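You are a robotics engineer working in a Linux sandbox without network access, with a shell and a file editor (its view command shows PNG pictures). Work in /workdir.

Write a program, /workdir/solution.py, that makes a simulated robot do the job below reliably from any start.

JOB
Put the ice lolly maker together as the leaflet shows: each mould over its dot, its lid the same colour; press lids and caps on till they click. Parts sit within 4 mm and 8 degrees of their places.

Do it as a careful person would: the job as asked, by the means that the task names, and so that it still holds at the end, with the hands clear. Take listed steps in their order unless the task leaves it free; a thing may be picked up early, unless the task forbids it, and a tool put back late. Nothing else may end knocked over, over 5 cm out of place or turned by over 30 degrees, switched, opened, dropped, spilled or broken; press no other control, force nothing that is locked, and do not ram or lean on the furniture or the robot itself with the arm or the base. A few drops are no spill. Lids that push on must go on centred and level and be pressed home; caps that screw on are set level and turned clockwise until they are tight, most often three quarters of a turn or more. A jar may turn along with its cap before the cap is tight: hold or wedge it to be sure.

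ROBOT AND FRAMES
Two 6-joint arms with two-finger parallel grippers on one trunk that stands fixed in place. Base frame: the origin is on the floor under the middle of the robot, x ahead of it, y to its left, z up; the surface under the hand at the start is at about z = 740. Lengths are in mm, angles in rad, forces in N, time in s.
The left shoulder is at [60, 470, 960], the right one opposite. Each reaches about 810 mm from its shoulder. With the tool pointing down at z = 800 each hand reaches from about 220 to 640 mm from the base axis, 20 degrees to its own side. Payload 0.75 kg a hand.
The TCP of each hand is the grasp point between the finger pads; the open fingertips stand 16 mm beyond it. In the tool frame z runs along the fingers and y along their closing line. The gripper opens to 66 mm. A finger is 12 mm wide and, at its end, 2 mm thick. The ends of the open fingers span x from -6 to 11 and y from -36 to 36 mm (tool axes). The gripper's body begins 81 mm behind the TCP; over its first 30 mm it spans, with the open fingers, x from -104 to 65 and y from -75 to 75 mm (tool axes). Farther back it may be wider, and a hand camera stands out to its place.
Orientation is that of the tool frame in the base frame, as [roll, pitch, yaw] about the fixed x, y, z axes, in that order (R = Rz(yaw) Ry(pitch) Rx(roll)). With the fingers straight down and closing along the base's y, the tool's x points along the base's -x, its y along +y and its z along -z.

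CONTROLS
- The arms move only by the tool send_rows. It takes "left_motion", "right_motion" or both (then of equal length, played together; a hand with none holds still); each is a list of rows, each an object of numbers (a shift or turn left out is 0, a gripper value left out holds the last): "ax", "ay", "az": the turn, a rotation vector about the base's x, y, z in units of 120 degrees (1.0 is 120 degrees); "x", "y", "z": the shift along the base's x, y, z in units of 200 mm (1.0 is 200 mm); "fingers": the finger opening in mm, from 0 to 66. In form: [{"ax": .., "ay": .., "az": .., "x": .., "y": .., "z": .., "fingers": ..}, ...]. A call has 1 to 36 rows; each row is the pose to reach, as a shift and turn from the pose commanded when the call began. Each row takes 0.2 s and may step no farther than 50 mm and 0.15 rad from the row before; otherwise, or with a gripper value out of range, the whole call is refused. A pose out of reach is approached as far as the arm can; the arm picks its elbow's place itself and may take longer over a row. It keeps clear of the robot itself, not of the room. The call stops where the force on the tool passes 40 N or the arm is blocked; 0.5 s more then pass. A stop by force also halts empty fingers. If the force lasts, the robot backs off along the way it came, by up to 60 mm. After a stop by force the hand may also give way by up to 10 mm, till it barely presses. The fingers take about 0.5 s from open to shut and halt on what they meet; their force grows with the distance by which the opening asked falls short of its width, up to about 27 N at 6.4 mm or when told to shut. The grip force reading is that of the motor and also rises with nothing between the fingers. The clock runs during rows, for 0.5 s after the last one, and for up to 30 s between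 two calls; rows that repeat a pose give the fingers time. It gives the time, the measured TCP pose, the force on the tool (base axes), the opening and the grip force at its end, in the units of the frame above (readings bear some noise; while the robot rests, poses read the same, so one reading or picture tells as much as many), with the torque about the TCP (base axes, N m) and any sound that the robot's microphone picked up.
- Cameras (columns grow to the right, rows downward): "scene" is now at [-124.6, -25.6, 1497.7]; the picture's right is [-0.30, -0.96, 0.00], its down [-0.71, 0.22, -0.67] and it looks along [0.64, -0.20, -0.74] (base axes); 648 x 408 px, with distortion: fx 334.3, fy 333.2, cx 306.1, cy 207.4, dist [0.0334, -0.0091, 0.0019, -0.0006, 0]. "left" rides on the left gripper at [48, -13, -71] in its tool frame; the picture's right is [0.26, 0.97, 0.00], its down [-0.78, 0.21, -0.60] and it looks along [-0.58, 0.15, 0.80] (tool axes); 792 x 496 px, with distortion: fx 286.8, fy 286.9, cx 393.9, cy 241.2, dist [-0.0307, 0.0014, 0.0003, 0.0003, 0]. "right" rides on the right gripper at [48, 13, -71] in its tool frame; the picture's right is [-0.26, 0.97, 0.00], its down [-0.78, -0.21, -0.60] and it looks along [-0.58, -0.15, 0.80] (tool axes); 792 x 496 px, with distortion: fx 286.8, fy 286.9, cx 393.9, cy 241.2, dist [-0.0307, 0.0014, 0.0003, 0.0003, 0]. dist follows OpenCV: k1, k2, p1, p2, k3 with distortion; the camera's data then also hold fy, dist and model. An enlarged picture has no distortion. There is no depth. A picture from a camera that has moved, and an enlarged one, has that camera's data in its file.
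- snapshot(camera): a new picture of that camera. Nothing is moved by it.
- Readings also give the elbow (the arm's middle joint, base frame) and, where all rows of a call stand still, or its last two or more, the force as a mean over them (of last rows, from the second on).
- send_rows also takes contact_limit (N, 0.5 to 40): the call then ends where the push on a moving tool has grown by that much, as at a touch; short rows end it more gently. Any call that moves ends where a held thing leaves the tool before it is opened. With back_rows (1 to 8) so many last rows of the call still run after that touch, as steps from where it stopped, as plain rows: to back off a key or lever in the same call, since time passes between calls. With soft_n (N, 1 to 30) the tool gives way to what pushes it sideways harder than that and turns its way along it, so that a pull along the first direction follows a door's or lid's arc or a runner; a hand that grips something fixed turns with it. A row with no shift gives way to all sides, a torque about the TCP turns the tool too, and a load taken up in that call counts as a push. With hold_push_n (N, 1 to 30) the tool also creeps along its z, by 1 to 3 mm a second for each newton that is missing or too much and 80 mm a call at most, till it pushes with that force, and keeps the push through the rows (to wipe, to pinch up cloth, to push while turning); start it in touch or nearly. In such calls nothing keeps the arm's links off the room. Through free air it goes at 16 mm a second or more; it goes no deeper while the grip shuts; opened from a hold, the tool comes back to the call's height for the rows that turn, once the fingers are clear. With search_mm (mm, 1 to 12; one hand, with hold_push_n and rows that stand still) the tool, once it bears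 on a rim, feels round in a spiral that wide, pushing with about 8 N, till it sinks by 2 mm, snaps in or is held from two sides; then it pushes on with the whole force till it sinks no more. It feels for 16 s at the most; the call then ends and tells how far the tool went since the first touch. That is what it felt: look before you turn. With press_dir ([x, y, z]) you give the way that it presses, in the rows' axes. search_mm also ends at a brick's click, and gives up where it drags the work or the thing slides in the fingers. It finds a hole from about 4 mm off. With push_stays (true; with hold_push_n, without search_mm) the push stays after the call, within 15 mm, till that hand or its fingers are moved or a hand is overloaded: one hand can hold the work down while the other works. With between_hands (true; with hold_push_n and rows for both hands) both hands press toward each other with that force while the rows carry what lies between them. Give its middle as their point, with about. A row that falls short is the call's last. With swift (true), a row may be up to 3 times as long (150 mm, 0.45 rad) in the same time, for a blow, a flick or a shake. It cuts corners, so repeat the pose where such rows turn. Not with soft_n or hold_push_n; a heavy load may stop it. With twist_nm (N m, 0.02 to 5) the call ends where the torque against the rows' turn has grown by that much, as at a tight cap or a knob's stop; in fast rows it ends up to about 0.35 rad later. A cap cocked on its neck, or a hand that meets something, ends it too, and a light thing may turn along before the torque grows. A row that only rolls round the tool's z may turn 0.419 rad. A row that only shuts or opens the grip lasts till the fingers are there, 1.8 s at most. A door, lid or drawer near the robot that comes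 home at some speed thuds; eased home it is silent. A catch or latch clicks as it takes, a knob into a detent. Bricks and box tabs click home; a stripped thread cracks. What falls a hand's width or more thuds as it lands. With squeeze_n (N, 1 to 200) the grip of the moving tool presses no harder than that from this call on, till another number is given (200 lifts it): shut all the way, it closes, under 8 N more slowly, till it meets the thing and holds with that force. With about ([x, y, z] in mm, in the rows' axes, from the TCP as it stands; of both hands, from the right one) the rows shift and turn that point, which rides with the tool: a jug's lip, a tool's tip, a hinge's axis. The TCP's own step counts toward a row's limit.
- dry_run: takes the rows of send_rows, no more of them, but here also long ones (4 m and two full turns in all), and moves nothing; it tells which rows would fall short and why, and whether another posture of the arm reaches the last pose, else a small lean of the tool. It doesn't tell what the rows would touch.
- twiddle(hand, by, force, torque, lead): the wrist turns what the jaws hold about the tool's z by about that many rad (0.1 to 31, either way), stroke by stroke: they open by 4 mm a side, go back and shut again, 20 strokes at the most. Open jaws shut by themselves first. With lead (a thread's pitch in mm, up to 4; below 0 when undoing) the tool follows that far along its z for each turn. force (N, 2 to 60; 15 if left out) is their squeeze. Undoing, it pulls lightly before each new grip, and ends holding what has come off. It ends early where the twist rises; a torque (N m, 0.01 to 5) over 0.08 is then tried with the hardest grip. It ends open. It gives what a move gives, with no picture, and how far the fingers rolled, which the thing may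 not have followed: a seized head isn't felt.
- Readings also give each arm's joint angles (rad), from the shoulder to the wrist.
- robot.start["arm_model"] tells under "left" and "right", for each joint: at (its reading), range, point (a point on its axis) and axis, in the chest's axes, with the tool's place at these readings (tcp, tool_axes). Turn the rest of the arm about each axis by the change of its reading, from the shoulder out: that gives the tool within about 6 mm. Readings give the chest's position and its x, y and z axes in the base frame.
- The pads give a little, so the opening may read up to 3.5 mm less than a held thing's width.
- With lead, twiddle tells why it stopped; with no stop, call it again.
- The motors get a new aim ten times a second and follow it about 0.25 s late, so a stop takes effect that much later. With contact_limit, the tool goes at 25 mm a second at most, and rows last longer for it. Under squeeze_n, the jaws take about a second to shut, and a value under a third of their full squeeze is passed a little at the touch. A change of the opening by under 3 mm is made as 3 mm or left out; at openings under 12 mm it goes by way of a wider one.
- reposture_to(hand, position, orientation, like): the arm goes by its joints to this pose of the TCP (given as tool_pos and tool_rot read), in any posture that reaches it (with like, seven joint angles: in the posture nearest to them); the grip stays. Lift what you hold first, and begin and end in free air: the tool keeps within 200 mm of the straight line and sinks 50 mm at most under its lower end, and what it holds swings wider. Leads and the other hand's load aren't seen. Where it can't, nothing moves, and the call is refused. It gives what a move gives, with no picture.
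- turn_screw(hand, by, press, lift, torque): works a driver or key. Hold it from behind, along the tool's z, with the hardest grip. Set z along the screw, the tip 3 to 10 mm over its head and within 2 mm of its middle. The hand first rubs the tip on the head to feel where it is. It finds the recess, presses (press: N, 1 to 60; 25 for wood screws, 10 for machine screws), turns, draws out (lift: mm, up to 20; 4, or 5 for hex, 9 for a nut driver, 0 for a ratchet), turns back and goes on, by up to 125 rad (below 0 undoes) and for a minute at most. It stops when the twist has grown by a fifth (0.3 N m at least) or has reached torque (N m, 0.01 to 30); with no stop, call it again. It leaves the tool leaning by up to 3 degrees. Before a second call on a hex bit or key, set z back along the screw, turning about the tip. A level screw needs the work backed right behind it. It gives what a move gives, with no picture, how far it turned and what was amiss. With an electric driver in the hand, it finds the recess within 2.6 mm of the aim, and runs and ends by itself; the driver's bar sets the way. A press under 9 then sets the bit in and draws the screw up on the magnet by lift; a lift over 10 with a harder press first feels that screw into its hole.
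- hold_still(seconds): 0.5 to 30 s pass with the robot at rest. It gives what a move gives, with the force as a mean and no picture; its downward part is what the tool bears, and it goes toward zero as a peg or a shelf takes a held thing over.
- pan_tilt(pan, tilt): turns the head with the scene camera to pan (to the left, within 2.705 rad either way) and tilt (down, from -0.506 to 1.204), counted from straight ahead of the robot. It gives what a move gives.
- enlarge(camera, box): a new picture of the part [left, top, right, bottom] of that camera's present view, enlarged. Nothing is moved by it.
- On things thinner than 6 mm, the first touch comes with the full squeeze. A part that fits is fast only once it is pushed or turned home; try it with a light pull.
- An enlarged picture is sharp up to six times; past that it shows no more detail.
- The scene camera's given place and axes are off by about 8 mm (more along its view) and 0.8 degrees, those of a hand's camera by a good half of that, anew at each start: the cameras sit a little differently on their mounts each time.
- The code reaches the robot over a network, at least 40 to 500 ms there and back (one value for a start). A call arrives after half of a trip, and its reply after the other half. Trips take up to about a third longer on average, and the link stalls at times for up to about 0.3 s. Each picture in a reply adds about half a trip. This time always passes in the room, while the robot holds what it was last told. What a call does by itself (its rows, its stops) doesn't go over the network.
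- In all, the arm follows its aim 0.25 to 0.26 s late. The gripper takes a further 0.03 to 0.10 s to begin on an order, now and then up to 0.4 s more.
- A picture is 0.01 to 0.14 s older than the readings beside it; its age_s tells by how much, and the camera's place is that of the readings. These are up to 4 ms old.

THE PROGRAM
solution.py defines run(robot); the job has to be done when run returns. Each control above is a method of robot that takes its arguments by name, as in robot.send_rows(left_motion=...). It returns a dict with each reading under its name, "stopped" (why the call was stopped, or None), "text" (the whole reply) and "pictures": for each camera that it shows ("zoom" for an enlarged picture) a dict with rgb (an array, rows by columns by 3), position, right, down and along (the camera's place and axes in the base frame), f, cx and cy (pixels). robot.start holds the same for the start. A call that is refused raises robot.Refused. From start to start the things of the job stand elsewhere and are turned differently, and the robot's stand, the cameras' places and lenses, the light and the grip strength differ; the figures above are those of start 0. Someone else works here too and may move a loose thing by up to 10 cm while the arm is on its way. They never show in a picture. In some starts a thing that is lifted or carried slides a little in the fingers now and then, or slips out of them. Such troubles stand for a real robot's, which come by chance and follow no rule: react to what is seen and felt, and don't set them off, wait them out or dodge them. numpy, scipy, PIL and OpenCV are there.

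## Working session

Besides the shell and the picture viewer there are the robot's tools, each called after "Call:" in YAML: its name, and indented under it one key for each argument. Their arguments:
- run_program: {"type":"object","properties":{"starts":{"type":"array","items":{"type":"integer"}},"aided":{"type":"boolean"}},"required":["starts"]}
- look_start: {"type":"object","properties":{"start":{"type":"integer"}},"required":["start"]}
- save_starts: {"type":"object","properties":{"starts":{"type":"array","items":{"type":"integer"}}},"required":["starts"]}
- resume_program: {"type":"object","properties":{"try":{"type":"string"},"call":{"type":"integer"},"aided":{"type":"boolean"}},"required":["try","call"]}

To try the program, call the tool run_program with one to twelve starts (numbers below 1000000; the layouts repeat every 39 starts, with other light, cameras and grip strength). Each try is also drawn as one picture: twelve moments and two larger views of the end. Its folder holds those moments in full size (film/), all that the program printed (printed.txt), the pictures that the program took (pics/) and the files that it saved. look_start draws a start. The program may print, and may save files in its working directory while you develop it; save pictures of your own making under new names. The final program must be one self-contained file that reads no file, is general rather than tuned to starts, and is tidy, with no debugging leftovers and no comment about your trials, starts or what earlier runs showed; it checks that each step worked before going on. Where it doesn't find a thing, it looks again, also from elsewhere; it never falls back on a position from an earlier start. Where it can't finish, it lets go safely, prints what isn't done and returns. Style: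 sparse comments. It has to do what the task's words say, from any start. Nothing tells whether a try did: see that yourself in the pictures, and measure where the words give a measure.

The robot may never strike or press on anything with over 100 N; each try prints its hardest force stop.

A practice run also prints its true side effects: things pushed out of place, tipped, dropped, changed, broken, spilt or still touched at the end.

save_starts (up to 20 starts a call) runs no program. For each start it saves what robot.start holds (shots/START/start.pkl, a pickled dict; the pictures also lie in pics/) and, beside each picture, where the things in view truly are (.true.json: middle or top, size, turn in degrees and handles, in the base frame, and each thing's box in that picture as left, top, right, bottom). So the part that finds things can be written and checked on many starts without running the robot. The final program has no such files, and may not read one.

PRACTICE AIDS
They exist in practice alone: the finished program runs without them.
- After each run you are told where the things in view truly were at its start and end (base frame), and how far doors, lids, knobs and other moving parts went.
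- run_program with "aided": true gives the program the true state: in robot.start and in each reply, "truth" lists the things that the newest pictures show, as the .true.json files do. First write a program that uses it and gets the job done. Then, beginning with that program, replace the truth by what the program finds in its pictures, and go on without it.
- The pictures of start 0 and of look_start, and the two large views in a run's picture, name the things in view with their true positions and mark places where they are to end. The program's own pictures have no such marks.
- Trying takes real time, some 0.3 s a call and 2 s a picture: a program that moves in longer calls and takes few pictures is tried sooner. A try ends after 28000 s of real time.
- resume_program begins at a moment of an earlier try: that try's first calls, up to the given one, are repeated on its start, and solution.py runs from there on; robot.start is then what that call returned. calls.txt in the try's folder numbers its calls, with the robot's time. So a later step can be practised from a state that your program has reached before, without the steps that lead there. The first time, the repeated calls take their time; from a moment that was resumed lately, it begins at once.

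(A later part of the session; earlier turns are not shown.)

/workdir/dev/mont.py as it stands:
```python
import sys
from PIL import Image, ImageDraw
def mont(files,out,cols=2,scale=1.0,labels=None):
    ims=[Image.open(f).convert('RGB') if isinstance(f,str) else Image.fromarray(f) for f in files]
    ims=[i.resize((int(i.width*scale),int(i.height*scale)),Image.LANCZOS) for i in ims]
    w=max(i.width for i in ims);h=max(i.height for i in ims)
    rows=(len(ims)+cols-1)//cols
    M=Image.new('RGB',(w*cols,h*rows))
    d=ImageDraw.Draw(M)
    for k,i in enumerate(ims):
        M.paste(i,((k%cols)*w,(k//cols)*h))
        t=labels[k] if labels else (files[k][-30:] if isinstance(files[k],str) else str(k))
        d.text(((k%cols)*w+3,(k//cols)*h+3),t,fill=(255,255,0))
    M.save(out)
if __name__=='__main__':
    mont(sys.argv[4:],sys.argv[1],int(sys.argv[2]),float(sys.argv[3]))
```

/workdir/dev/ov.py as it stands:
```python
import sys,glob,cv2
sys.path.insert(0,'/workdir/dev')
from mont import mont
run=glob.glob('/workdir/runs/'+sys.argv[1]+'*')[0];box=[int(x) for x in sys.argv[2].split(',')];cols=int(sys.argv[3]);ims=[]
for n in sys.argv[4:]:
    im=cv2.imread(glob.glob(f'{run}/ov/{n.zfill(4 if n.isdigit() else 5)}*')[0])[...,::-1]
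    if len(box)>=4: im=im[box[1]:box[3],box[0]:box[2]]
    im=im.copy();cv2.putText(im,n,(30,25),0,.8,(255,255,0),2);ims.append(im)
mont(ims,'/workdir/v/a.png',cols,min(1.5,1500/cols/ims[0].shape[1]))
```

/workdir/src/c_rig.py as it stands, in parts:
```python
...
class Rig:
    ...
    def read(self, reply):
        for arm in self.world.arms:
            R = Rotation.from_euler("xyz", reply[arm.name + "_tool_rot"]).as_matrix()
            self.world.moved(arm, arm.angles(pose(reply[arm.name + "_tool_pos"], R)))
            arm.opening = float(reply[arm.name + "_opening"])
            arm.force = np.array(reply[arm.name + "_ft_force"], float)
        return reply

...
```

View /workdir/v/b.png

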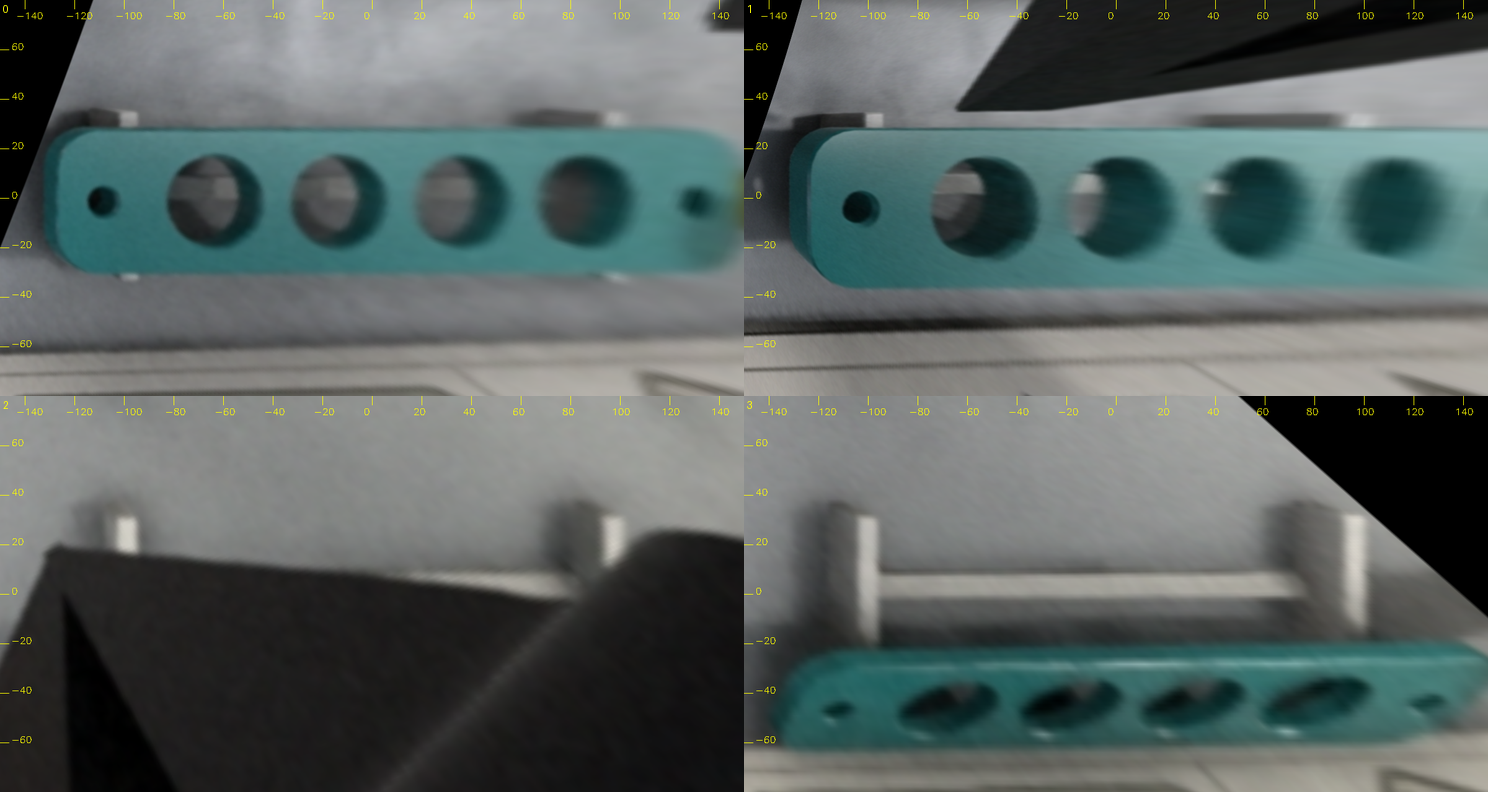

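View /workdir/v/a.png

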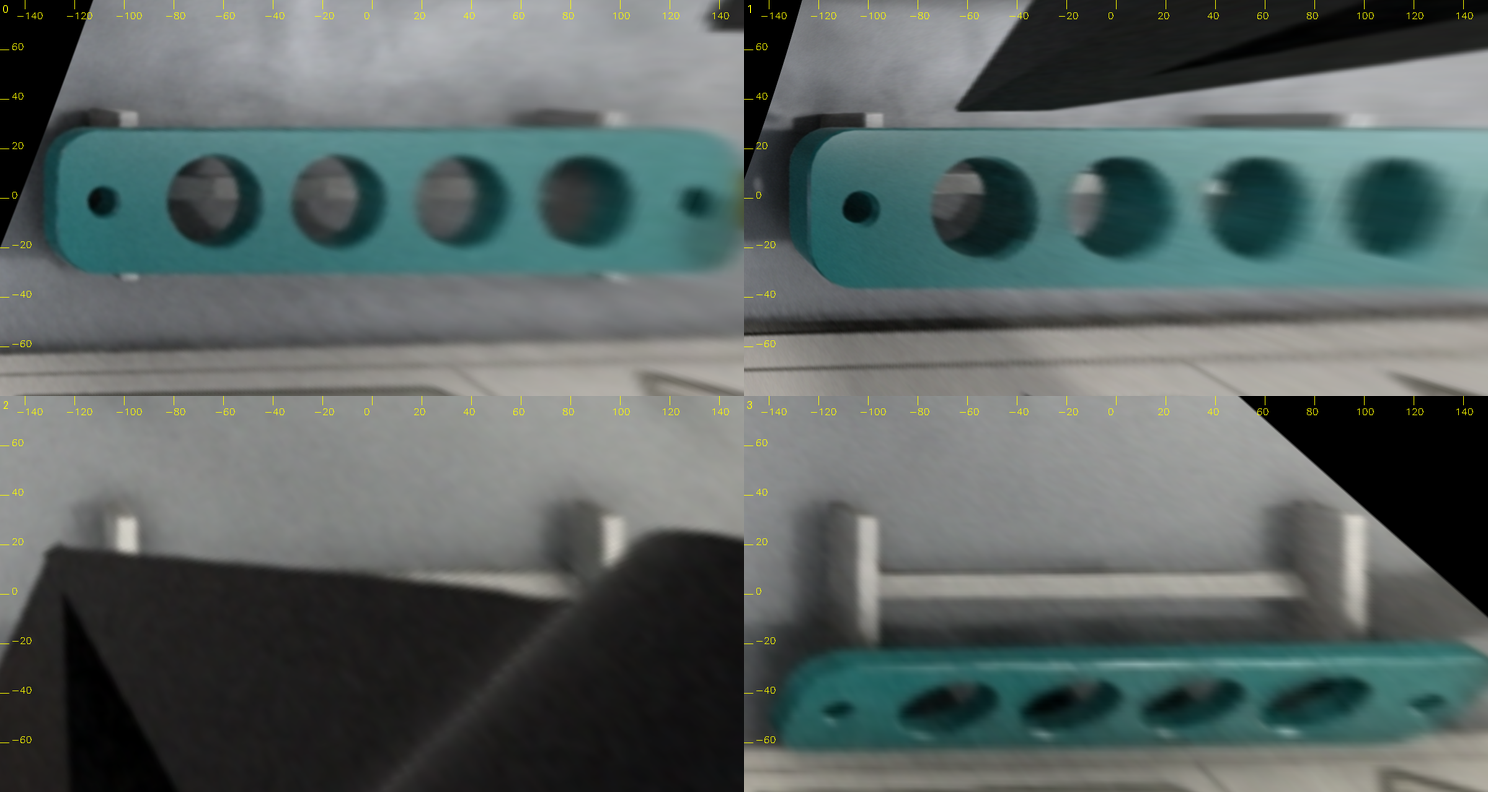

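```bash
cd /workdir && sed -i 's/n.zfill(4 if n.isdigit() else 5)/re.sub(r"^\\d+",lambda m:m[0].zfill(4),n)/; s/^import sys,glob,cv2/import sys,glob,cv2,re/' dev/ov.py && python3 - <<'E'
s=open('/workdir/dev/ov.py').read()
s=s.replace('''glob.glob(f'{run}/ov/{re.sub(r"^\\d+",lambda m:m[0].zfill(4),n)}*')[0]''','''sorted(glob.glob(run+'/ov/'+re.sub(r"^\\d+",lambda m:m[0].zfill(4),n)+'*'))[0]''')
open('/workdir/dev/ov.py','w').write(s)
E
rm v/a.png v/b.png; python3 dev/ov.py 017_start55 0,0,1584,992 2 90 100s 110 115h0 && mv v/a.png v/b.png; python3 dev/ov.py 017_start19 450,100,1150,800 3 395 399h0 438h0; ls v/?.png
```

```text
v/a.png
v/b.png
v/m.png
```

View /workdir/v/b.png

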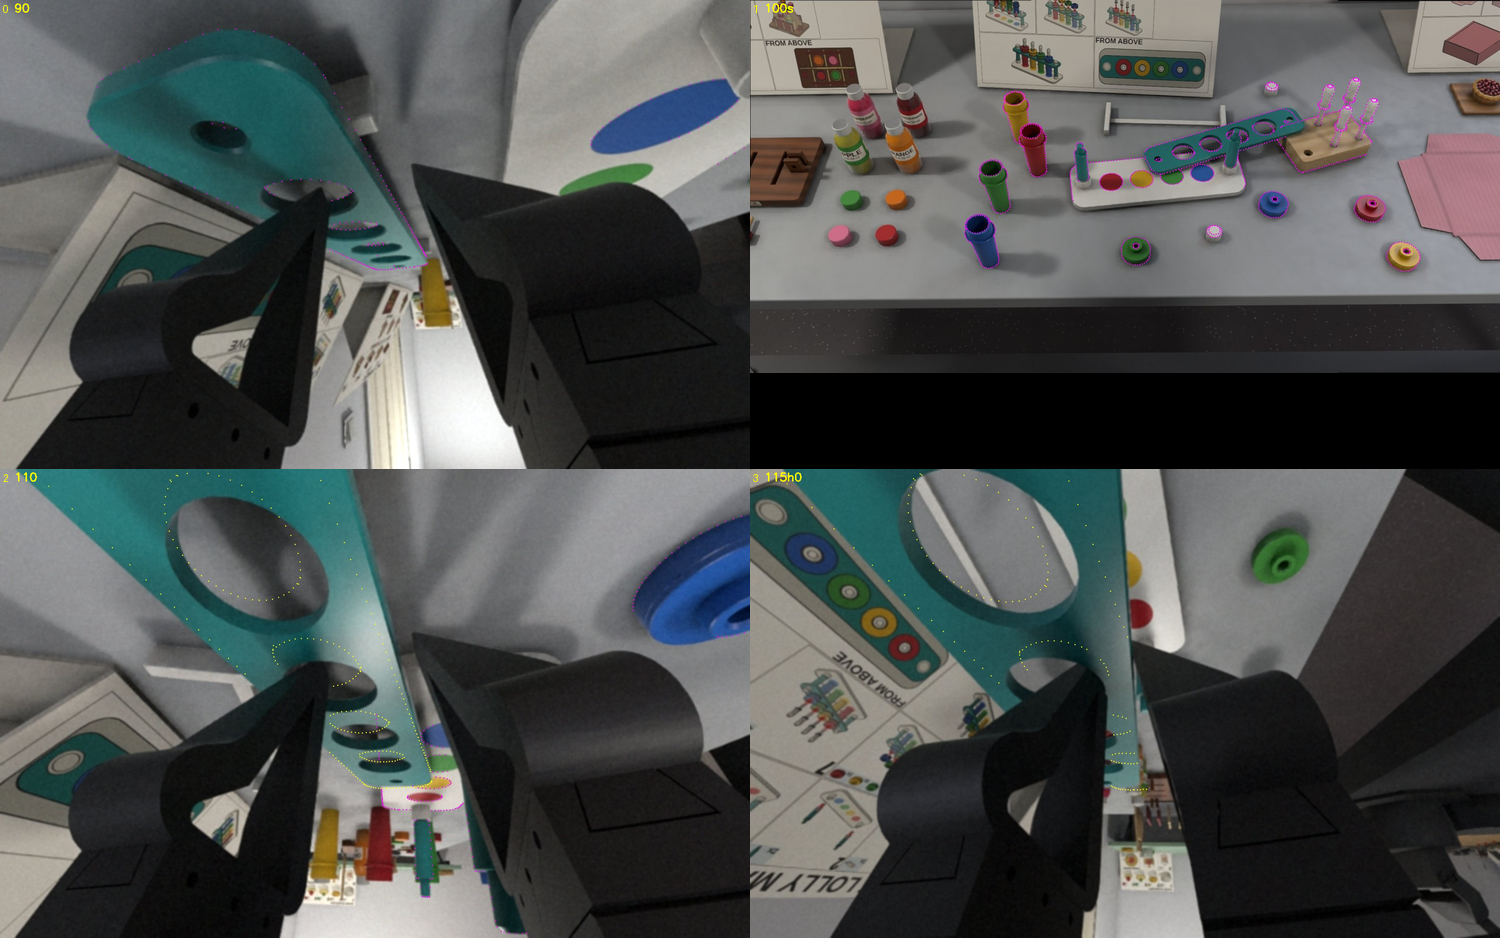

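View /workdir/v/a.png

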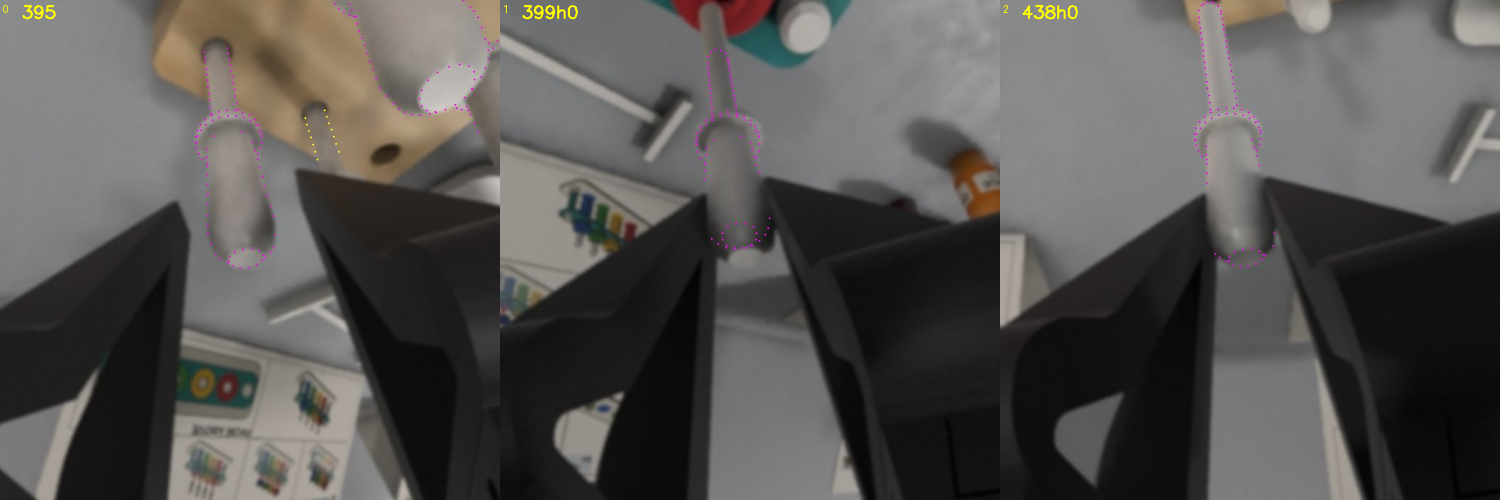

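```bash
cd /workdir && for d in runs/017*; do echo "$(basename $d) $(sed -n '/plate at/,/cap at/p' $d/log.txt | grep -E "plate at|settle|eld plate|HELD|release|SIT" | awk '/plate at/{printf "%s %s %s %s %s | ", $4,$5,$(NF-6),$(NF-5),$(NF-4)} /settle/{n++; if(n==2){sub(/.*settle/,"");printf "%s | ",$0}} /plate (True|False)/{printf "%s/%s ",$(NF-3),$(NF-2)} /NOT/{printf "NOT "} /release/{printf "span %s",$NF}' | cut -c1-200)"; done; grep -hE "HELD" runs/01[57]*/log.txt | grep -v plate | awk '{d=$(NF-3);sub(/d/,"",d); if(d>4.5) print}' | cut -c1-80
```

```text
017_start10 [543. -39.] 2.0 az83 tilt25 |  1 [-1.  -0.1 -1.2] 0.6deg | d2.2/1.3deg d0.4/0.3deg d0.3/0.4deg span 10.1
017_start13 [586. 16.] 5.1 az-87 tilt19 |  4 [-0.2 -0.  -1.7] 0.9deg | d2.0/2.1deg d0.1/0.1deg d0.5/0.7deg span 10.0
017_start14 [620. -27.] 6.3 az71 tilt32 |  5 [0.8 1.  4.4] 0.9deg | d4.4/5.4deg d0.0/0.0deg d0.2/0.3deg span 9.6
017_start15 [545. -51.] 1.3 az87 tilt18 |  2 [-0.2  0.  -0.3] 1.2deg | d2.0/0.2deg d0.1/0.0deg d3.5/5.9deg d0.2/0.2deg d0.4/0.3deg span 9.5
017_start19 [564. -21.] 2.9 az85 tilt25 |  1 [ 0.1 -0.5 -0.4] 0.4deg | d2.0/0.8deg d0.2/0.1deg d0.2/0.4deg span 10.5
017_start45 [636. -68.] 5.9 az84 tilt32 |  1 [0.6 0.3 1.5] 1.0deg | d4.6/7.9deg d0.1/0.1deg d0.2/0.2deg span 9.9
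017_start51 [621. 18.] 9.9 az79 tilt43 |  3 [-0.9 -0.  -1.4] 0.8deg | d0.8/0.8deg d0.2/0.0deg d6.4/9.4deg d0.1/0.2deg d0.2/0.2deg span 12.9
017_start55 [643. -56.] 8.1 az86 tilt36 |  1 [-0.6 -0.2  2.1] 0.8deg | [ 590. 2.1 az109 tilt19 | d0.0/0.0deg d0.0/0.0deg d0.0/0.0deg d0.0/0.0deg d0.0/0.0deg d0.0/0.0deg d0.0/0.0deg d0.0/0.0deg d0.0/0.0deg d0.0/0.
017_start8 [578. 17.] 3.7 az-91 tilt30 |  3 [ 0.4  0.2 -2.3] 1.1deg | d3.5/1.7deg d0.2/0.1deg d0.3/0.2deg span 10.4
017_start9 [544. 3.] 2.9 az-88 tilt25 |  5 [ 0.8  1.8 -2. ] 0.5deg | d3.6/0.8deg d0.1/0.0deg d0.1/0.4deg span 10.2
  [346] HELD red mould True [0.72 0.44] d9.2 7.1deg lean 5.9
  [291] HELD yellow mould True [0.84] d6.5 4.4deg lean 2.9
  [55] HELD post True [0.97 0.9 ] d4.7 4.4deg lean 3.4
  [70] HELD post True [0.85] d4.9 3.9deg lean 4.6
  [73] HELD post True [0.93 1.  ] d4.8 4.1deg lean 0.2
  [328] HELD yellow mould True [0.81] d8.2 5.8deg lean 4.7
  [364] HELD blue mould True [0.73 0.27] d7.9 6.2deg lean 5.9
  [199] HELD blue mould True [0.8] d5.0 4.6deg lean 4.5
  [227] HELD yellow mould True [0.78] d6.5 4.2deg lean 2.8
  [299] HELD red mould True [0.77] d8.0 5.7deg lean 5.4
  [285] HELD green mould True [0.75] d6.0 3.4deg lean 3.1
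  [526] HELD stick True [0.79  nan] d6.9 5.0deg lean 3.2
  [248] HELD blue mould True [0.81] d5.0 3.8deg lean 4.0
  [283] HELD green mould True [0.83] d5.1 3.8deg lean 3.4
  [610] HELD stick True [0.66 0.59] d6.5 1.9deg lean 2.4
  [613] HELD stick True [0.77 0.86] d8.1 1.8deg lean 1.9
  [261] HELD yellow mould True [0.71 0.4 ] d9.4 7.1deg lean 6.1
  [299] HELD yellow mould True [0.84] d8.1 5.8deg lean 4.4
  [270] HELD yellow mould True [0.87] d7.2 4.0deg lean 2.7
  [333] HELD red mould True [0.79] d4.8 3.5deg lean 2.6
  [226] HELD green mould True [0.68 0.39] d9.9 7.1deg lean 6.5
  [495] HELD stick True [0.7  0.69] d5.7 1.1deg lean 1.7
  [498] HELD stick True [0.79 0.86] d5.2 0.6deg lean 0.8
```

```bash
cd /workdir && cat dev/t_held.py
```

```text
from states import *
import time
exec(source('abc'))
run=sys.argv[1];S=states(run);kinds=sys.argv[2].split(',');N=int(sys.argv[3]);ims=[];rng=np.random.default_rng(1)
def load(n):
    w=World();thaw(w,S[n]);return w,View(loadpic(S[n]['file']),bodies(w)[S[n]['cam']])
for n in S:
    w,v=load(n);arm=v.camera.parent
    if not arm or not arm.held or arm.held.kind not in kinds: continue
    p=arm.held;views=[v]
    if n+1 in S and S[n+1]['cam']==0: views.append(View(loadpic(S[n+1]['file']),w.head))
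    for u in views:
        for o in w.parts:
            if o.known and o is not p and (o is w.base or o.holders()[-1:]==[w.base]): w.sight(u,o)
    T0=w.relative(p,arm);sh=[];SS=w.sight
    w.sight=lambda *a:(sh.append(SS(*a)),sh[-1])[1]
    t=time.time();ok=w.fit_held(views,p);t=time.time()-t;T=w.relative(p,arm);R=w.pose(arm)[:3,:3]
    out=f'{n} {p.name} {ok} {np.array(sh,float)} foot(tool) {T[:3,3].round(1)} axis {(T[:2,2]/DEG).round(1)} t{t:.1f} |'
    for u in views:
        u.T=w.pose(u.camera);X=w.outline(u,p,[(o,w.pose(o)) for o in w.parts if o.known and o is not p])[0];c=u.project(apply(w.pose(p),UP*p.height/2));k=3 if u is v else 2
        c=np.clip(((c)*k).astype(int)-[125,230],0,None);ims.append(overlay(u,[X],k)[c[1]:c[1]+460,c[0]:c[0]+250])
    st=freeze(w)
    for k in range(N):
        thaw(w,st);d=rng.normal(size=3)*[2.5,2.5,.08];p.T=pose(PADS+[d[0],0,d[1]],rot(EYE[1]*d[2]))@pose(-PADS)@T;w.x[p.index]=0
        ok=w.fit_held(views,p);out+=f' {norm((R@(w.relative(p,arm)-T)[:3,3])):.1f}'+'X'*(not ok)
    print(out,flush=True)
mont([np.ascontiguousarray(i) for i in ims[:18]],'/workdir/v/a.png',6,1)
```

```bash
cd /workdir; ls; wc -l src/*.py; cat dev/build.sh; cat src/a_shapes.py
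```

```text
dev
pics
runs
shots
solution.py
src
start0
v
  473 src/a_shapes.py
  360 src/b_world.py
  184 src/c_rig.py
  103 src/d_plan.py
  503 src/e_job.py
 1623 total
#!/bin/bash
# usage: build.sh letters tail...
cd /workdir; L=$1; shift
for f in src/[$L]_*.py "$@"; do cat $f; echo; echo; done | sed -e :a -e '/^\n*$/{$d;N;ba' -e '}' > solution.py
python3 -c "import ast;ast.parse(open('solution.py').read())"
"""Assembles the ice lolly maker: posts, plate, caps, moulds, lids, sticks.

Every picture is fitted with outline models of the parts. One Kalman filter holds the poses of
the parts together with the errors of both arms and all three cameras.
"""
import contextlib
import itertools
from collections import namedtuple

import cv2
import numpy as np
from scipy.linalg import block_diag
from scipy.spatial import ConvexHull
from scipy.spatial.transform import Rotation

UP = np.array([0.0, 0.0, 1.0])
EYE = np.eye(3)
DEG = np.pi / 180
TABLE = 740.0
COLOURS = ("red", "yellow", "green", "blue")
HUE = {"red": 356, "yellow": 44, "green": 122, "blue": 220, "teal": 179, "wood": 35}
DOT_X = {"red": -72.0, "yellow": -24.0, "green": 24.0, "blue": 72.0}
SOCKET_X = (-115.0, 115.0)
PADS = np.array([2.5, 0, 12])
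# The plate is taken by the strip between a mould's hole and its edge, this far from its middle line.
STRIP = 21.5


class Trouble(Exception):
    """A step didn't work."""


# ---------------------------------------------------------------- geometry

def rot(v):
    return Rotation.from_rotvec(v).as_matrix()


def rotvec(R):
    return Rotation.from_matrix(R).as_rotvec()


def norm(v):
    return float(np.linalg.norm(v))


def unit(v):
    return v / np.maximum(np.linalg.norm(v, axis=-1, keepdims=True), 1e-9)


def pose(p=(0, 0, 0), R=EYE):
    T = np.eye(4)
    T[:3, :3], T[:3, 3] = R, p
    return T


def inverse(T):
    return pose(-T[:3, :3].T @ T[:3, 3], T[:3, :3].T)


def apply(T, X):
    return np.asarray(X, float) @ T[:3, :3].T + T[:3, 3]


def nudge(T, d):
    """T shifted by d[:3] and turned about its origin by d[3:], both in the parent's axes."""
    return pose(T[:3, 3] + d[:3], rot(d[3:]) @ T[:3, :3])


def twists(origin, axes):
    """Twists about the world's origin for shifts along the axes and turns about them."""
    return np.block([[axes, np.cross(origin, axes.T).T], [np.zeros((3, 3)), axes]])


def lean(T):
    return float(np.arccos(np.clip(T[2, 2], -1, 1)))


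def heading(T):
    return float(np.arctan2(T[1, 0], T[0, 0]))


# ---------------------------------------------------------------- shapes

def circle(r, step):
    n = int(np.clip(2 * np.pi * r / step, 12, 72))
    a = (np.arange(n) + 0.5) * 2 * np.pi / n
    return np.c_[np.cos(a), np.sin(a), 0 * a]


def edge_set(X, N, tone, T=None):
    """Edge points with outward normals, tangents and the tone that lies inside them."""
    return X, N, np.cross(UP, N) if T is None else T, np.full(len(X), tone, "U6")


class Lathe:
    """A solid of revolution. Marks are rings (r, h, side) that get darker toward that side.

    From farther than `clear` only its marks stand out.
    """

    def __init__(self, outline, colour, marks=(), x=0.0, clear=np.inf):
        self.r, self.h = np.array(outline, float).T
        self.h = self.h + 1e-3 * np.arange(len(self.h))
        self.colour, self.marks, self.clear = colour, marks, clear
        self.at = np.array([x, 0.0, 0.0])

    def edges(self, eye, step):
        eye = eye - self.at
        out, near = [], norm(eye) < self.clear
        r, h = np.r_[0, self.r, 0], np.r_[self.h[0], self.h, self.h[-1]]
        faces = unit(np.c_[np.diff(h), -np.diff(r)])
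        for k in range(1, len(r) - 1 if near else 1):
            a, b = faces[k - 1], faces[k]
            if a[0] * b[1] - a[1] * b[0] > 0.01:
                N = circle(r[k], step)
                X = N * r[k] + UP * h[k]
                side, rise = ((eye - X) * N).sum(1), eye[2] - h[k]
                under, over = a[0] * side + a[1] * rise > 0, b[0] * side + b[1] * rise > 0
                rim = under | over if self.colour == "grey" and a @ b < 0.78 else under != over
                out.append(edge_set(X[rim], N[rim], self.colour))
            if b[0] > 0.3 and h[k + 1] - h[k] > 1.5:
                c = (b[0] * r[k] - b[1] * (eye[2] - h[k])) / (b[0] * max(norm(eye[:2]), 1e-3))
                n = int(np.clip((h[k + 1] - h[k]) / step / 1.5, 1, 24))
                t = ((np.arange(n) + 0.5) / n)[:, None]
                for turn in (-1, 1) if abs(c) < 1 else ():
                    w = np.arctan2(eye[1], eye[0]) + turn * np.arccos(c)
                    N = np.array([np.cos(w), np.sin(w), 0])
                    A, B = N * r[k] + UP * h[k], N * r[k + 1] + UP * h[k + 1]
                    out.append(edge_set(A + t * (B - A), N + 0 * t, self.colour, unit(B - A) + 0 * t))
        for radius, height, side in self.marks:
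            if eye[2] - height > 0.7 * norm(eye[:2]) if side < 0 else not near:
                N = circle(radius, step)
                out.append(edge_set(N * radius + UP * height, N * side, "light"))
        return [(X + self.at, N, T, tone) for X, N, T, tone in out]

    def distance(self, X):
        """Roughly how far these points lie outside."""
        r, h = np.hypot(X[..., 0] - self.at[0], X[..., 1]), X[..., 2]
        tops = [np.hypot(np.maximum(r - a, 0), np.maximum(h - b, 0)) for a, b in zip(self.r, self.h)]
        return np.min(tops, axis=0)

    def crossings(self, O, D):
        """Ray parameters at which O + t D is tested, and whether it lies inside there."""
        O = O - self.at
        nearest = -(O[:, :2] * D[:, :2]).sum(1) / np.maximum((D[:, :2] ** 2).sum(1), 1e-9)
        t = np.c_[(self.h - O[:, 2:]) / np.where(D[:, 2:] == 0, 1e-9, D[:, 2:]), nearest,
                  1 - 2.5 / np.linalg.norm(D, axis=1)]
        P = O[:, None] + t[..., None] * D[:, None]
        r = np.c_[np.tile(self.r, (len(O), 1)), np.interp(P[:, -2:, 2], self.h, self.r, 0, 0)]
        return t, np.hypot(P[..., 0], P[..., 1]) < r


class Slab:
    """A rounded plate with holes (x, r, r of the chamfer) along its middle line."""

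    def __init__(self, a, b, corner, low, high, colour, holes=()):
        self.a, self.b, self.corner, self.low, self.high = a, b, corner, low, high
        self.colour, self.holes = colour, holes

    def edges(self, eye, step):
        half = np.array([self.a, self.b, 0]) - [self.corner, self.corner, 0]
        N = circle(self.corner, step)
        X, N = [N * self.corner + np.sign(N) * half], [N]
        for axis, side in itertools.product((0, 1), (-1, 1)):
            t = np.linspace(-1, 1, int(np.clip(2 * half[axis] / step, 4, 50)))[:, None]
            X.append(t * half * EYE[axis] + side * EYE[1 - axis] * (half + self.corner))
            N.append(side * EYE[1 - axis] + 0 * t)
        X, N = np.concatenate(X), np.concatenate(N)
        facing = (((eye - X) * N).sum(1) > 0) == (eye[2] > self.high)
        X[:, 2] = self.high if self.colour == "white" else np.where(facing, self.low, self.high)
        out = [edge_set(X, N, self.colour)]
        for x, r, wide in self.holes:
            N = circle(r, step)
            X = N * r + [x, 0, self.high - (wide - r)]
            side = -((eye - X) * N).sum(1)
            X[side > 0, 2] = self.low
            over = -side > eye[2] - self.high
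            X[over] += (N[over] + UP) * (wide - r)
            out.append(edge_set(X, -N, self.colour))
        return out

    def distance(self, X):
        beyond = np.maximum(np.abs(X[..., :2]) - [self.a - self.corner, self.b - self.corner], 0)
        return np.hypot(np.maximum(np.linalg.norm(beyond, axis=-1) - self.corner, 0), np.maximum(X[..., 2] - self.high, 0))

    def crossings(self, O, D):
        heights = np.linspace(self.low + 0.05, self.high - 0.05, 3)
        t = (heights - O[:, 2:]) / np.where(D[:, 2:] == 0, 1e-9, D[:, 2:])
        P = O[:, None] + t[..., None] * D[:, None]
        beyond = np.maximum(np.abs(P[..., :2]) - [self.a - self.corner, self.b - self.corner], 0)
        inside = np.linalg.norm(beyond, axis=2) < self.corner
        for x, r, wide in self.holes:
            inside &= np.hypot(P[..., 0] - x, P[..., 1]) > [r, r, wide]
        return t, inside


def solids_of(kind, colour):
    if kind == "base":
        dots = [Lathe([(17.9, 12.1), (17.9, 12.2)], c, x=x) for c, x in DOT_X.items()]
        sockets = [Lathe([(10.8, 12), (10.8, 27.8)], "white", [(6.2, 26.8, -1)], x, 0) for x in SOCKET_X]
        return [Slab(134.8, 44.7, 20.4, 0, 12, "white")] + dots + sockets
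    if kind == "plate":
        holes = [(x, 17.7, 18.5) for x in DOT_X.values()] + [(x, 5.5, 6.3) for x in SOCKET_X]
        return [Slab(132.7, 27.7, 16, 0.2, 7, "teal", holes)]
    if kind == "rack":
        return [Slab(61.7, 41.8, 6.4, 0, 25, "wood")]
    if kind == "post":
        return [Lathe([(4.8, 0), (5.8, 1), (5.8, 16), (8.85, 16), (8.85, 71.8), (4.85, 71.8), (4.85, 86.8),
                       (3.85, 87.8)], "teal")]
    if kind == "cap":
        return [Lathe([(11, 0), (11, 13.6), (8, 17)], "grey", [(8, 17, 1), (11, 13.6, 1)], clear=260)]
    if kind == "mould":
        return [Lathe([(13.2, 0), (17.05, 69.9), (20.3, 69.9), (20.3, 72.7), (16.75, 72.7), (16.75, 87.7)], colour,
                      [(14.9, 87.7, -1)])]
    if kind == "lid":
        return [Lathe([(20.9, 0), (20.9, 11.4), (8.7, 11.4), (8.7, 20)], colour, [(4.15, 18.6, -1)])]
    return [Lathe([(3, 0), (3.9, 2), (3.9, 62.3), (9, 62.3), (9, 64.5), (6.15, 64.5), (8, 93.8), (7, 98.8), (3.9, 102)],
                  "grey")]


class Body:
    """Something with a pose T in the frame of its parent: the room (None), a body or an arm."""

    def __init__(self, index, T=np.eye(4), parent=None):
        self.index, self.T, self.parent, self.known = index, T, parent, False


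class Part(Body):
    def __init__(self, index, kind, colour):
        super().__init__(index)
        self.kind, self.colour = kind, colour
        self.name = colour + " " + kind if colour in COLOURS else kind
        self.solids = solids_of(kind, colour)
        body = self.solids[0]
        self.flat, self.slender = isinstance(body, Slab), kind in ("post", "stick")
        self.radius = body.a if self.flat else body.r.max()
        self.height = body.high if self.flat else body.h[-1]
        self.rest = TABLE + {"plate": 14, "post": 9, "stick": 4}.get(kind, 0)
        self.seat = None

    def holders(self):
        """The parts that this one sits in, from the nearest down."""
        return [self.parent] + self.parent.holders() if isinstance(self.parent, Part) else []

    def unseat(self):
        if self.seat:
            self.seat.part = self.seat = None

    def distance(self, X):
        return np.min([solid.distance(X) for solid in self.solids], axis=0)

    def edges(self, eye, step):
        sets = [e for solid in self.solids for e in solid.edges(eye, step)]
        sets = sets or [edge_set(np.zeros((0, 3)), np.zeros((0, 3)), "light")]
        return [np.concatenate(column) for column in zip(*sets)]


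class Fingers(Body):
    # Sections from the tip back: z, x from, x to, y from, y to (beyond the opening).
    SECTIONS = np.array([[16, -3.5, 8.5, 0, 2], [-15, -13, 16, 2, 12], [-38, -23, 23, 4, 22],
                         [-50, -28, 32, 5, 26], [-62, -28, 30, 6, 26]], float)
    # Straight edges near a tip: from, to, outward normal.
    EDGES = np.array([[[-2.5, 0, 16], [7.5, 0, 16], [0, -1, 0.5]],
                      [[-2.74, 0.08, 15], [-16.33, 3.66, -25], [0, -1, 0]],
                      [[7.74, 2.15, 15], [12.84, 10.66, -8], [1, 0, 0]]])
    CORNERS = np.array([[x, y, z] for z, x0, x1, y0, y1 in SECTIONS for x in (x0, x1) for y in (y0, y1)])
    PLANES = ConvexHull(CORNERS).equations
    kind, height, radius = "fingers", 0.0, 40.0

    def edges(self, eye, step):
        sets = []
        for side, (a, b, n) in itertools.product((-1, 1), self.EDGES):
            flip = np.array([1, side, 1])
            t = np.linspace(0.08, 1, 12)[:, None]
            X = (a + t * (b - a) + [0, self.parent.opening / 2, 0]) * flip
            sets.append(edge_set(X, unit(n) * flip + 0 * t, "dark", unit(b - a) * flip + 0 * t))
        return [np.concatenate(column) for column in zip(*sets)]

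    def hide(self, O, D):
        """Whether a finger lies between O and O + D."""
        hidden = np.zeros(len(D), bool)
        for side in (-1, 1):
            flip = np.array([1, side, 1])
            height = (O * flip - [0, self.parent.opening / 2, 0]) @ self.PLANES[:, :3].T + self.PLANES[:, 3] - 0.6
            rate = (D * flip) @ self.PLANES[:, :3].T + 1e-9
            t = -height / rate
            hidden |= np.where(rate < 0, t, 0).max(1) < np.where(rate > 0, t, 1).min(1).clip(0, 1)
        return hidden


class Leaflet:
    """The board that leans back in about that direction to the side."""
    ACROSS, UPWARD = np.array([0, 212.0, 0]), 150 * np.array([np.sin(0.55), 0, np.cos(0.55)])

    def __init__(self, view, side):
        t = np.linspace(-0.9, 0.9, 12)[:, None]
        rims = [edge_set(self.UPWARD + sign * a + t * b, sign * unit(a) + 0 * t, "white", unit(b) + 0 * t)
                for a, b in itertools.permutations((self.ACROSS, self.UPWARD)) for sign in (-1, 1)]
        X, N, tangents, tones = map(np.concatenate, zip(*rims))
        grid, best = np.mgrid[-130:150:6, -300:300:6, 0:1].reshape(3, -1).T, -np.inf
        for yaw in np.arange(-20, 21, 2.5) * DEG:
            R = rot(UP * yaw)
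            T = pose([650, side, TABLE], R)
            score = view.contrast(apply(T, X), view.normals(apply(T, X), N @ R.T, tangents @ R.T)[1], tones, grid, 2.5)
            if score.max() > best:
                best, self.T = score.max(), pose(T[:3, 3] + grid[score.argmax()], R)

    def distance(self, X):
        X, slope = apply(inverse(self.T), X), unit(self.UPWARD)
        beyond = [X @ np.cross(slope, EYE[1]), np.abs(X[..., 1]) - norm(self.ACROSS), X @ slope - 2 * norm(self.UPWARD)]
        return np.max(beyond, axis=0)


# ---------------------------------------------------------------- pictures

def likeness(rgb, tone):
    """About 1 where the colours have that tone, about 0 elsewhere. Grey is white that may lie in shade."""
    rgb = rgb + 4
    if tone in ("white", "grey"):
        return 1.8 * np.log(rgb.min(-1) / 115)
    if tone == "light":
        return 1.8 * np.log(rgb.max(-1) / 115)
    if tone == "dark":
        return -0.6 * np.log(rgb.max(-1) / 70)
    total = rgb.sum(-1)
    a = (rgb[..., 0] - 0.5 * (rgb[..., 1] + rgb[..., 2])) / total
    b = 0.866 * (rgb[..., 1] - rgb[..., 2]) / total
    c, s = np.cos(HUE[tone] * DEG), np.sin(HUE[tone] * DEG)
    return np.sqrt(np.clip((a * c + b * s - np.abs(b * c - a * s) - 0.035) / 0.25, 0, 1))


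def sample(image, uv, outside=0):
    flat = np.ascontiguousarray(uv, np.float32).reshape(-1, 2)
    count = len(flat)
    grid = np.concatenate([flat, np.zeros((-count % 512 + 512, 2), np.float32)]).reshape(-1, 512, 2)
    values = cv2.remap(image, grid, None, cv2.INTER_LINEAR, borderValue=outside)
    return values.reshape(-1, *image.shape[2:])[:count].reshape(*uv.shape[:-1], *image.shape[2:])


def balanced(rgb):
    """The picture with its greys made neutral and of a standard brightness."""
    pixels = rgb[::4, ::4].reshape(-1, 3).astype(np.float32) + 1
    grey = np.ones(3, np.float32)
    for tolerance in (1.5, 1.2, 1.12):
        plain = pixels / grey
        chosen = (plain.max(1) < tolerance * plain.min(1)) & (pixels.max(1) > 55)
        if chosen.sum() < 200:
            break
        grey = np.median(pixels[chosen], axis=0)
    gain = 115 / grey if grey.max() > 1 else grey
    return cv2.GaussianBlur(rgb.astype(np.float32), (0, 0), 0.6) * gain


def camera_pose(picture):
    u, _, v = np.linalg.svd(np.c_[picture["right"], picture["down"], picture["along"]])
    return pose(picture["position"], u @ v)


class View:
    """A picture, with the body of the camera that took it."""

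    def __init__(self, picture, camera):
        self.camera, self.T = camera, camera_pose(picture)
        self.image = balanced(picture["rgb"])
        self.f = np.array([picture["f"], picture.get("fy", picture["f"])])
        self.centre = np.array([picture["cx"], picture["cy"]])
        self.dist = np.array(picture.get("dist", np.zeros(5)), float)
        dark = (self.image.max(2) < 42).astype(np.uint8)
        dark = cv2.morphologyEx(dark, cv2.MORPH_OPEN, np.ones((25, 25), np.uint8))
        self.free = 1 - dark.astype(np.float32) * (camera.parent is None)
        self.maps = {}

    @property
    def eye(self):
        return self.T[:3, 3]

    def depth(self, X):
        return (X - self.eye) @ self.T[:3, 2]

    def scale(self, X):
        """Millimetres to a pixel there."""
        return np.maximum(self.depth(X), 40) / self.f[0]

    def project(self, X):
        P = (X - self.eye) @ self.T[:3, :3]
        z = np.maximum(P[..., 2], 1.0)
        x, y = P[..., 0] / z, P[..., 1] / z
        k1, k2, p1, p2 = self.dist[:4]
        r2 = np.minimum(x * x + y * y, 5)
        g = 1 + k1 * r2 + k2 * r2 * r2
        u = x * g + p2 * r2 + 2 * np.clip(p1 * x * y + p2 * x * x, -0.02, 0.02)
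        v = y * g + p1 * r2 + 2 * np.clip(p1 * y * y + p2 * x * y, -0.02, 0.02)
        return np.stack([u, v], -1) * self.f + self.centre

    def hit(self, uv, height):
        """Where the rays through these pixels meet a level plane."""
        plain = ((np.asarray(uv, float) - self.centre) / self.f).reshape(-1, 1, 2)
        plain = cv2.undistortPoints(plain, EYE, self.dist).reshape(-1, 2)
        D = np.c_[plain, np.ones(len(plain))] @ self.T[:3, :3].T
        return self.eye + D * ((height - self.eye[2]) / np.minimum(D[:, 2], -1e-3))[:, None]

    def shows(self, X):
        uv = self.project(X)
        inside = ((uv > 4) & (uv < np.array(self.free.shape[::-1]) - 5)).all(-1)
        return inside & (sample(self.free, uv) > 0.99) & (self.depth(X) > 20)

    def map(self, tone):
        if tone not in self.maps:
            self.maps[tone] = likeness(self.image, tone).astype(np.float32)
        return self.maps[tone]

    def table_edge(self):
        """How far ahead the light table top begins."""
        grid = np.mgrid[180:440:5, -200:200:10, TABLE:TABLE + 1][..., 0].transpose(1, 2, 0)
        light = np.median(sample(self.image, self.project(grid)).max(2), axis=1)
        return grid[np.argmax(light > (light.min() + np.median(light[-16:])) / 2), 0, 0]

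    def normals(self, X, N, T):
        uv = self.project(X)
        t = unit(self.project(X + 0.05 * T) - uv)
        n = np.c_[-t[:, 1], t[:, 0]]
        return uv, n * np.where(((self.project(X + 0.05 * N) - uv) * n).sum(1) < 0, -1, 1)[:, None]

    def find_edges(self, uv, n, tones, spread):
        """How far along each normal the likeliest edge lies, and whether there is one."""
        reach = int(2.2 * spread) + 4
        k = np.arange(-reach, reach + 0.1, 0.5)
        line = uv[:, None] + k[:, None] * n[:, None]
        colours = sum(sample(self.image, line + d * n[:, None, ::-1] * [1, -1]) for d in (-1, 0, 1)) / 3
        slope = np.pad(np.linalg.norm(colours[:, 2:] - colours[:, :-2], axis=2), ((0, 0), (1, 1)))
        like = np.zeros(slope.shape, np.float32)
        for tone in set(tones):
            like[tones == tone] = likeness(colours[tones == tone], tone)
        drop = np.pad(like[:, :-8] - like[:, 8:], ((0, 0), (4, 4)))
        drop[tones == "white"] = np.maximum(drop, -0.6 * drop)[tones == "white"]
        pale = np.roll(np.ptp(colours, axis=2) < 0.3 * colours.max(2) + 6, 5, 1)
        drop[tones == "grey"] = ((0.07 + np.abs(drop)) * pale)[tones == "grey"]
        peak = (slope >= np.roll(slope, 1, 1)) & (slope > np.roll(slope, -1, 1))
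        peak &= (drop > 0.14) & (slope > 2.5) & (sample(self.free, line) > 0.5)
        score = peak * np.minimum(drop, 0.6) * np.sqrt(np.minimum(slope, 30)) * np.exp(-0.5 * (k / spread) ** 2)
        i, j = np.arange(len(uv)), score.argmax(1).clip(1, len(k) - 2)
        a, b, c = slope[i, j - 1], slope[i, j], slope[i, j + 1]
        return k[j] + np.clip(0.25 * (a - c) / np.minimum(a - 2 * b + c, -1e-6), -0.25, 0.25), score[i, j] > 0.02

    def edge_distances(self):
        """For each of eight directions, how far off the nearest edge across it lies."""
        if "edges" not in self.maps:
            soft = np.log(cv2.GaussianBlur(self.image, (0, 0), 0.7) + 40) * 125
            dx, dy = (cv2.Sobel(soft, cv2.CV_32F, *order) for order in ((1, 0), (0, 1)))
            strongest = np.hypot(dx, dy).argmax(2)[..., None]
            dx, dy = (np.take_along_axis(d, strongest, 2)[..., 0] for d in (dx, dy))
            edges = cv2.Canny(dx.astype(np.int16), dy.astype(np.int16), 7, 12, L2gradient=True) > 0
            angle = np.arctan2(dy, dx)
            self.maps["edges"] = [cv2.distanceTransform(np.uint8(~edges | (np.abs(np.sin(angle - k * np.pi / 8)) > 0.36)),
                                                        cv2.DIST_L2, 3) for k in range(8)]
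        return self.maps["edges"]

    def nearness(self, uv, n, blur):
        """How well each of several outlines with these normals lies on edges."""
        bins = np.round(np.arctan2(n[:, 1], n[:, 0]) * 8 / np.pi) % 8
        far = [sample(image, uv[:, bins == k], 9) for k, image in enumerate(self.edge_distances())]
        return np.mean(1 / (1 + (np.concatenate(far, 1) / blur) ** 2), 1)

    def contrast(self, X, n, tones, shifts, gap):
        """Mean drop of likeness across the outline, for each of these shifts of it."""
        uv = self.project(X + shifts[:, None])
        drop = np.zeros(uv.shape[:2], np.float32)
        for tone in set(tones):
            m, image = tones == tone, self.map(tone)
            drop[:, m] = sample(image, uv[:, m] - gap * n[m]) - sample(image, uv[:, m] + gap * n[m])
        free = sample(self.free, uv) > 0.5
        return (np.clip(drop, -0.6, 0.6) * free).sum(1) / (0.6 * np.maximum(free.sum(1), 0.6 * len(X)))
```

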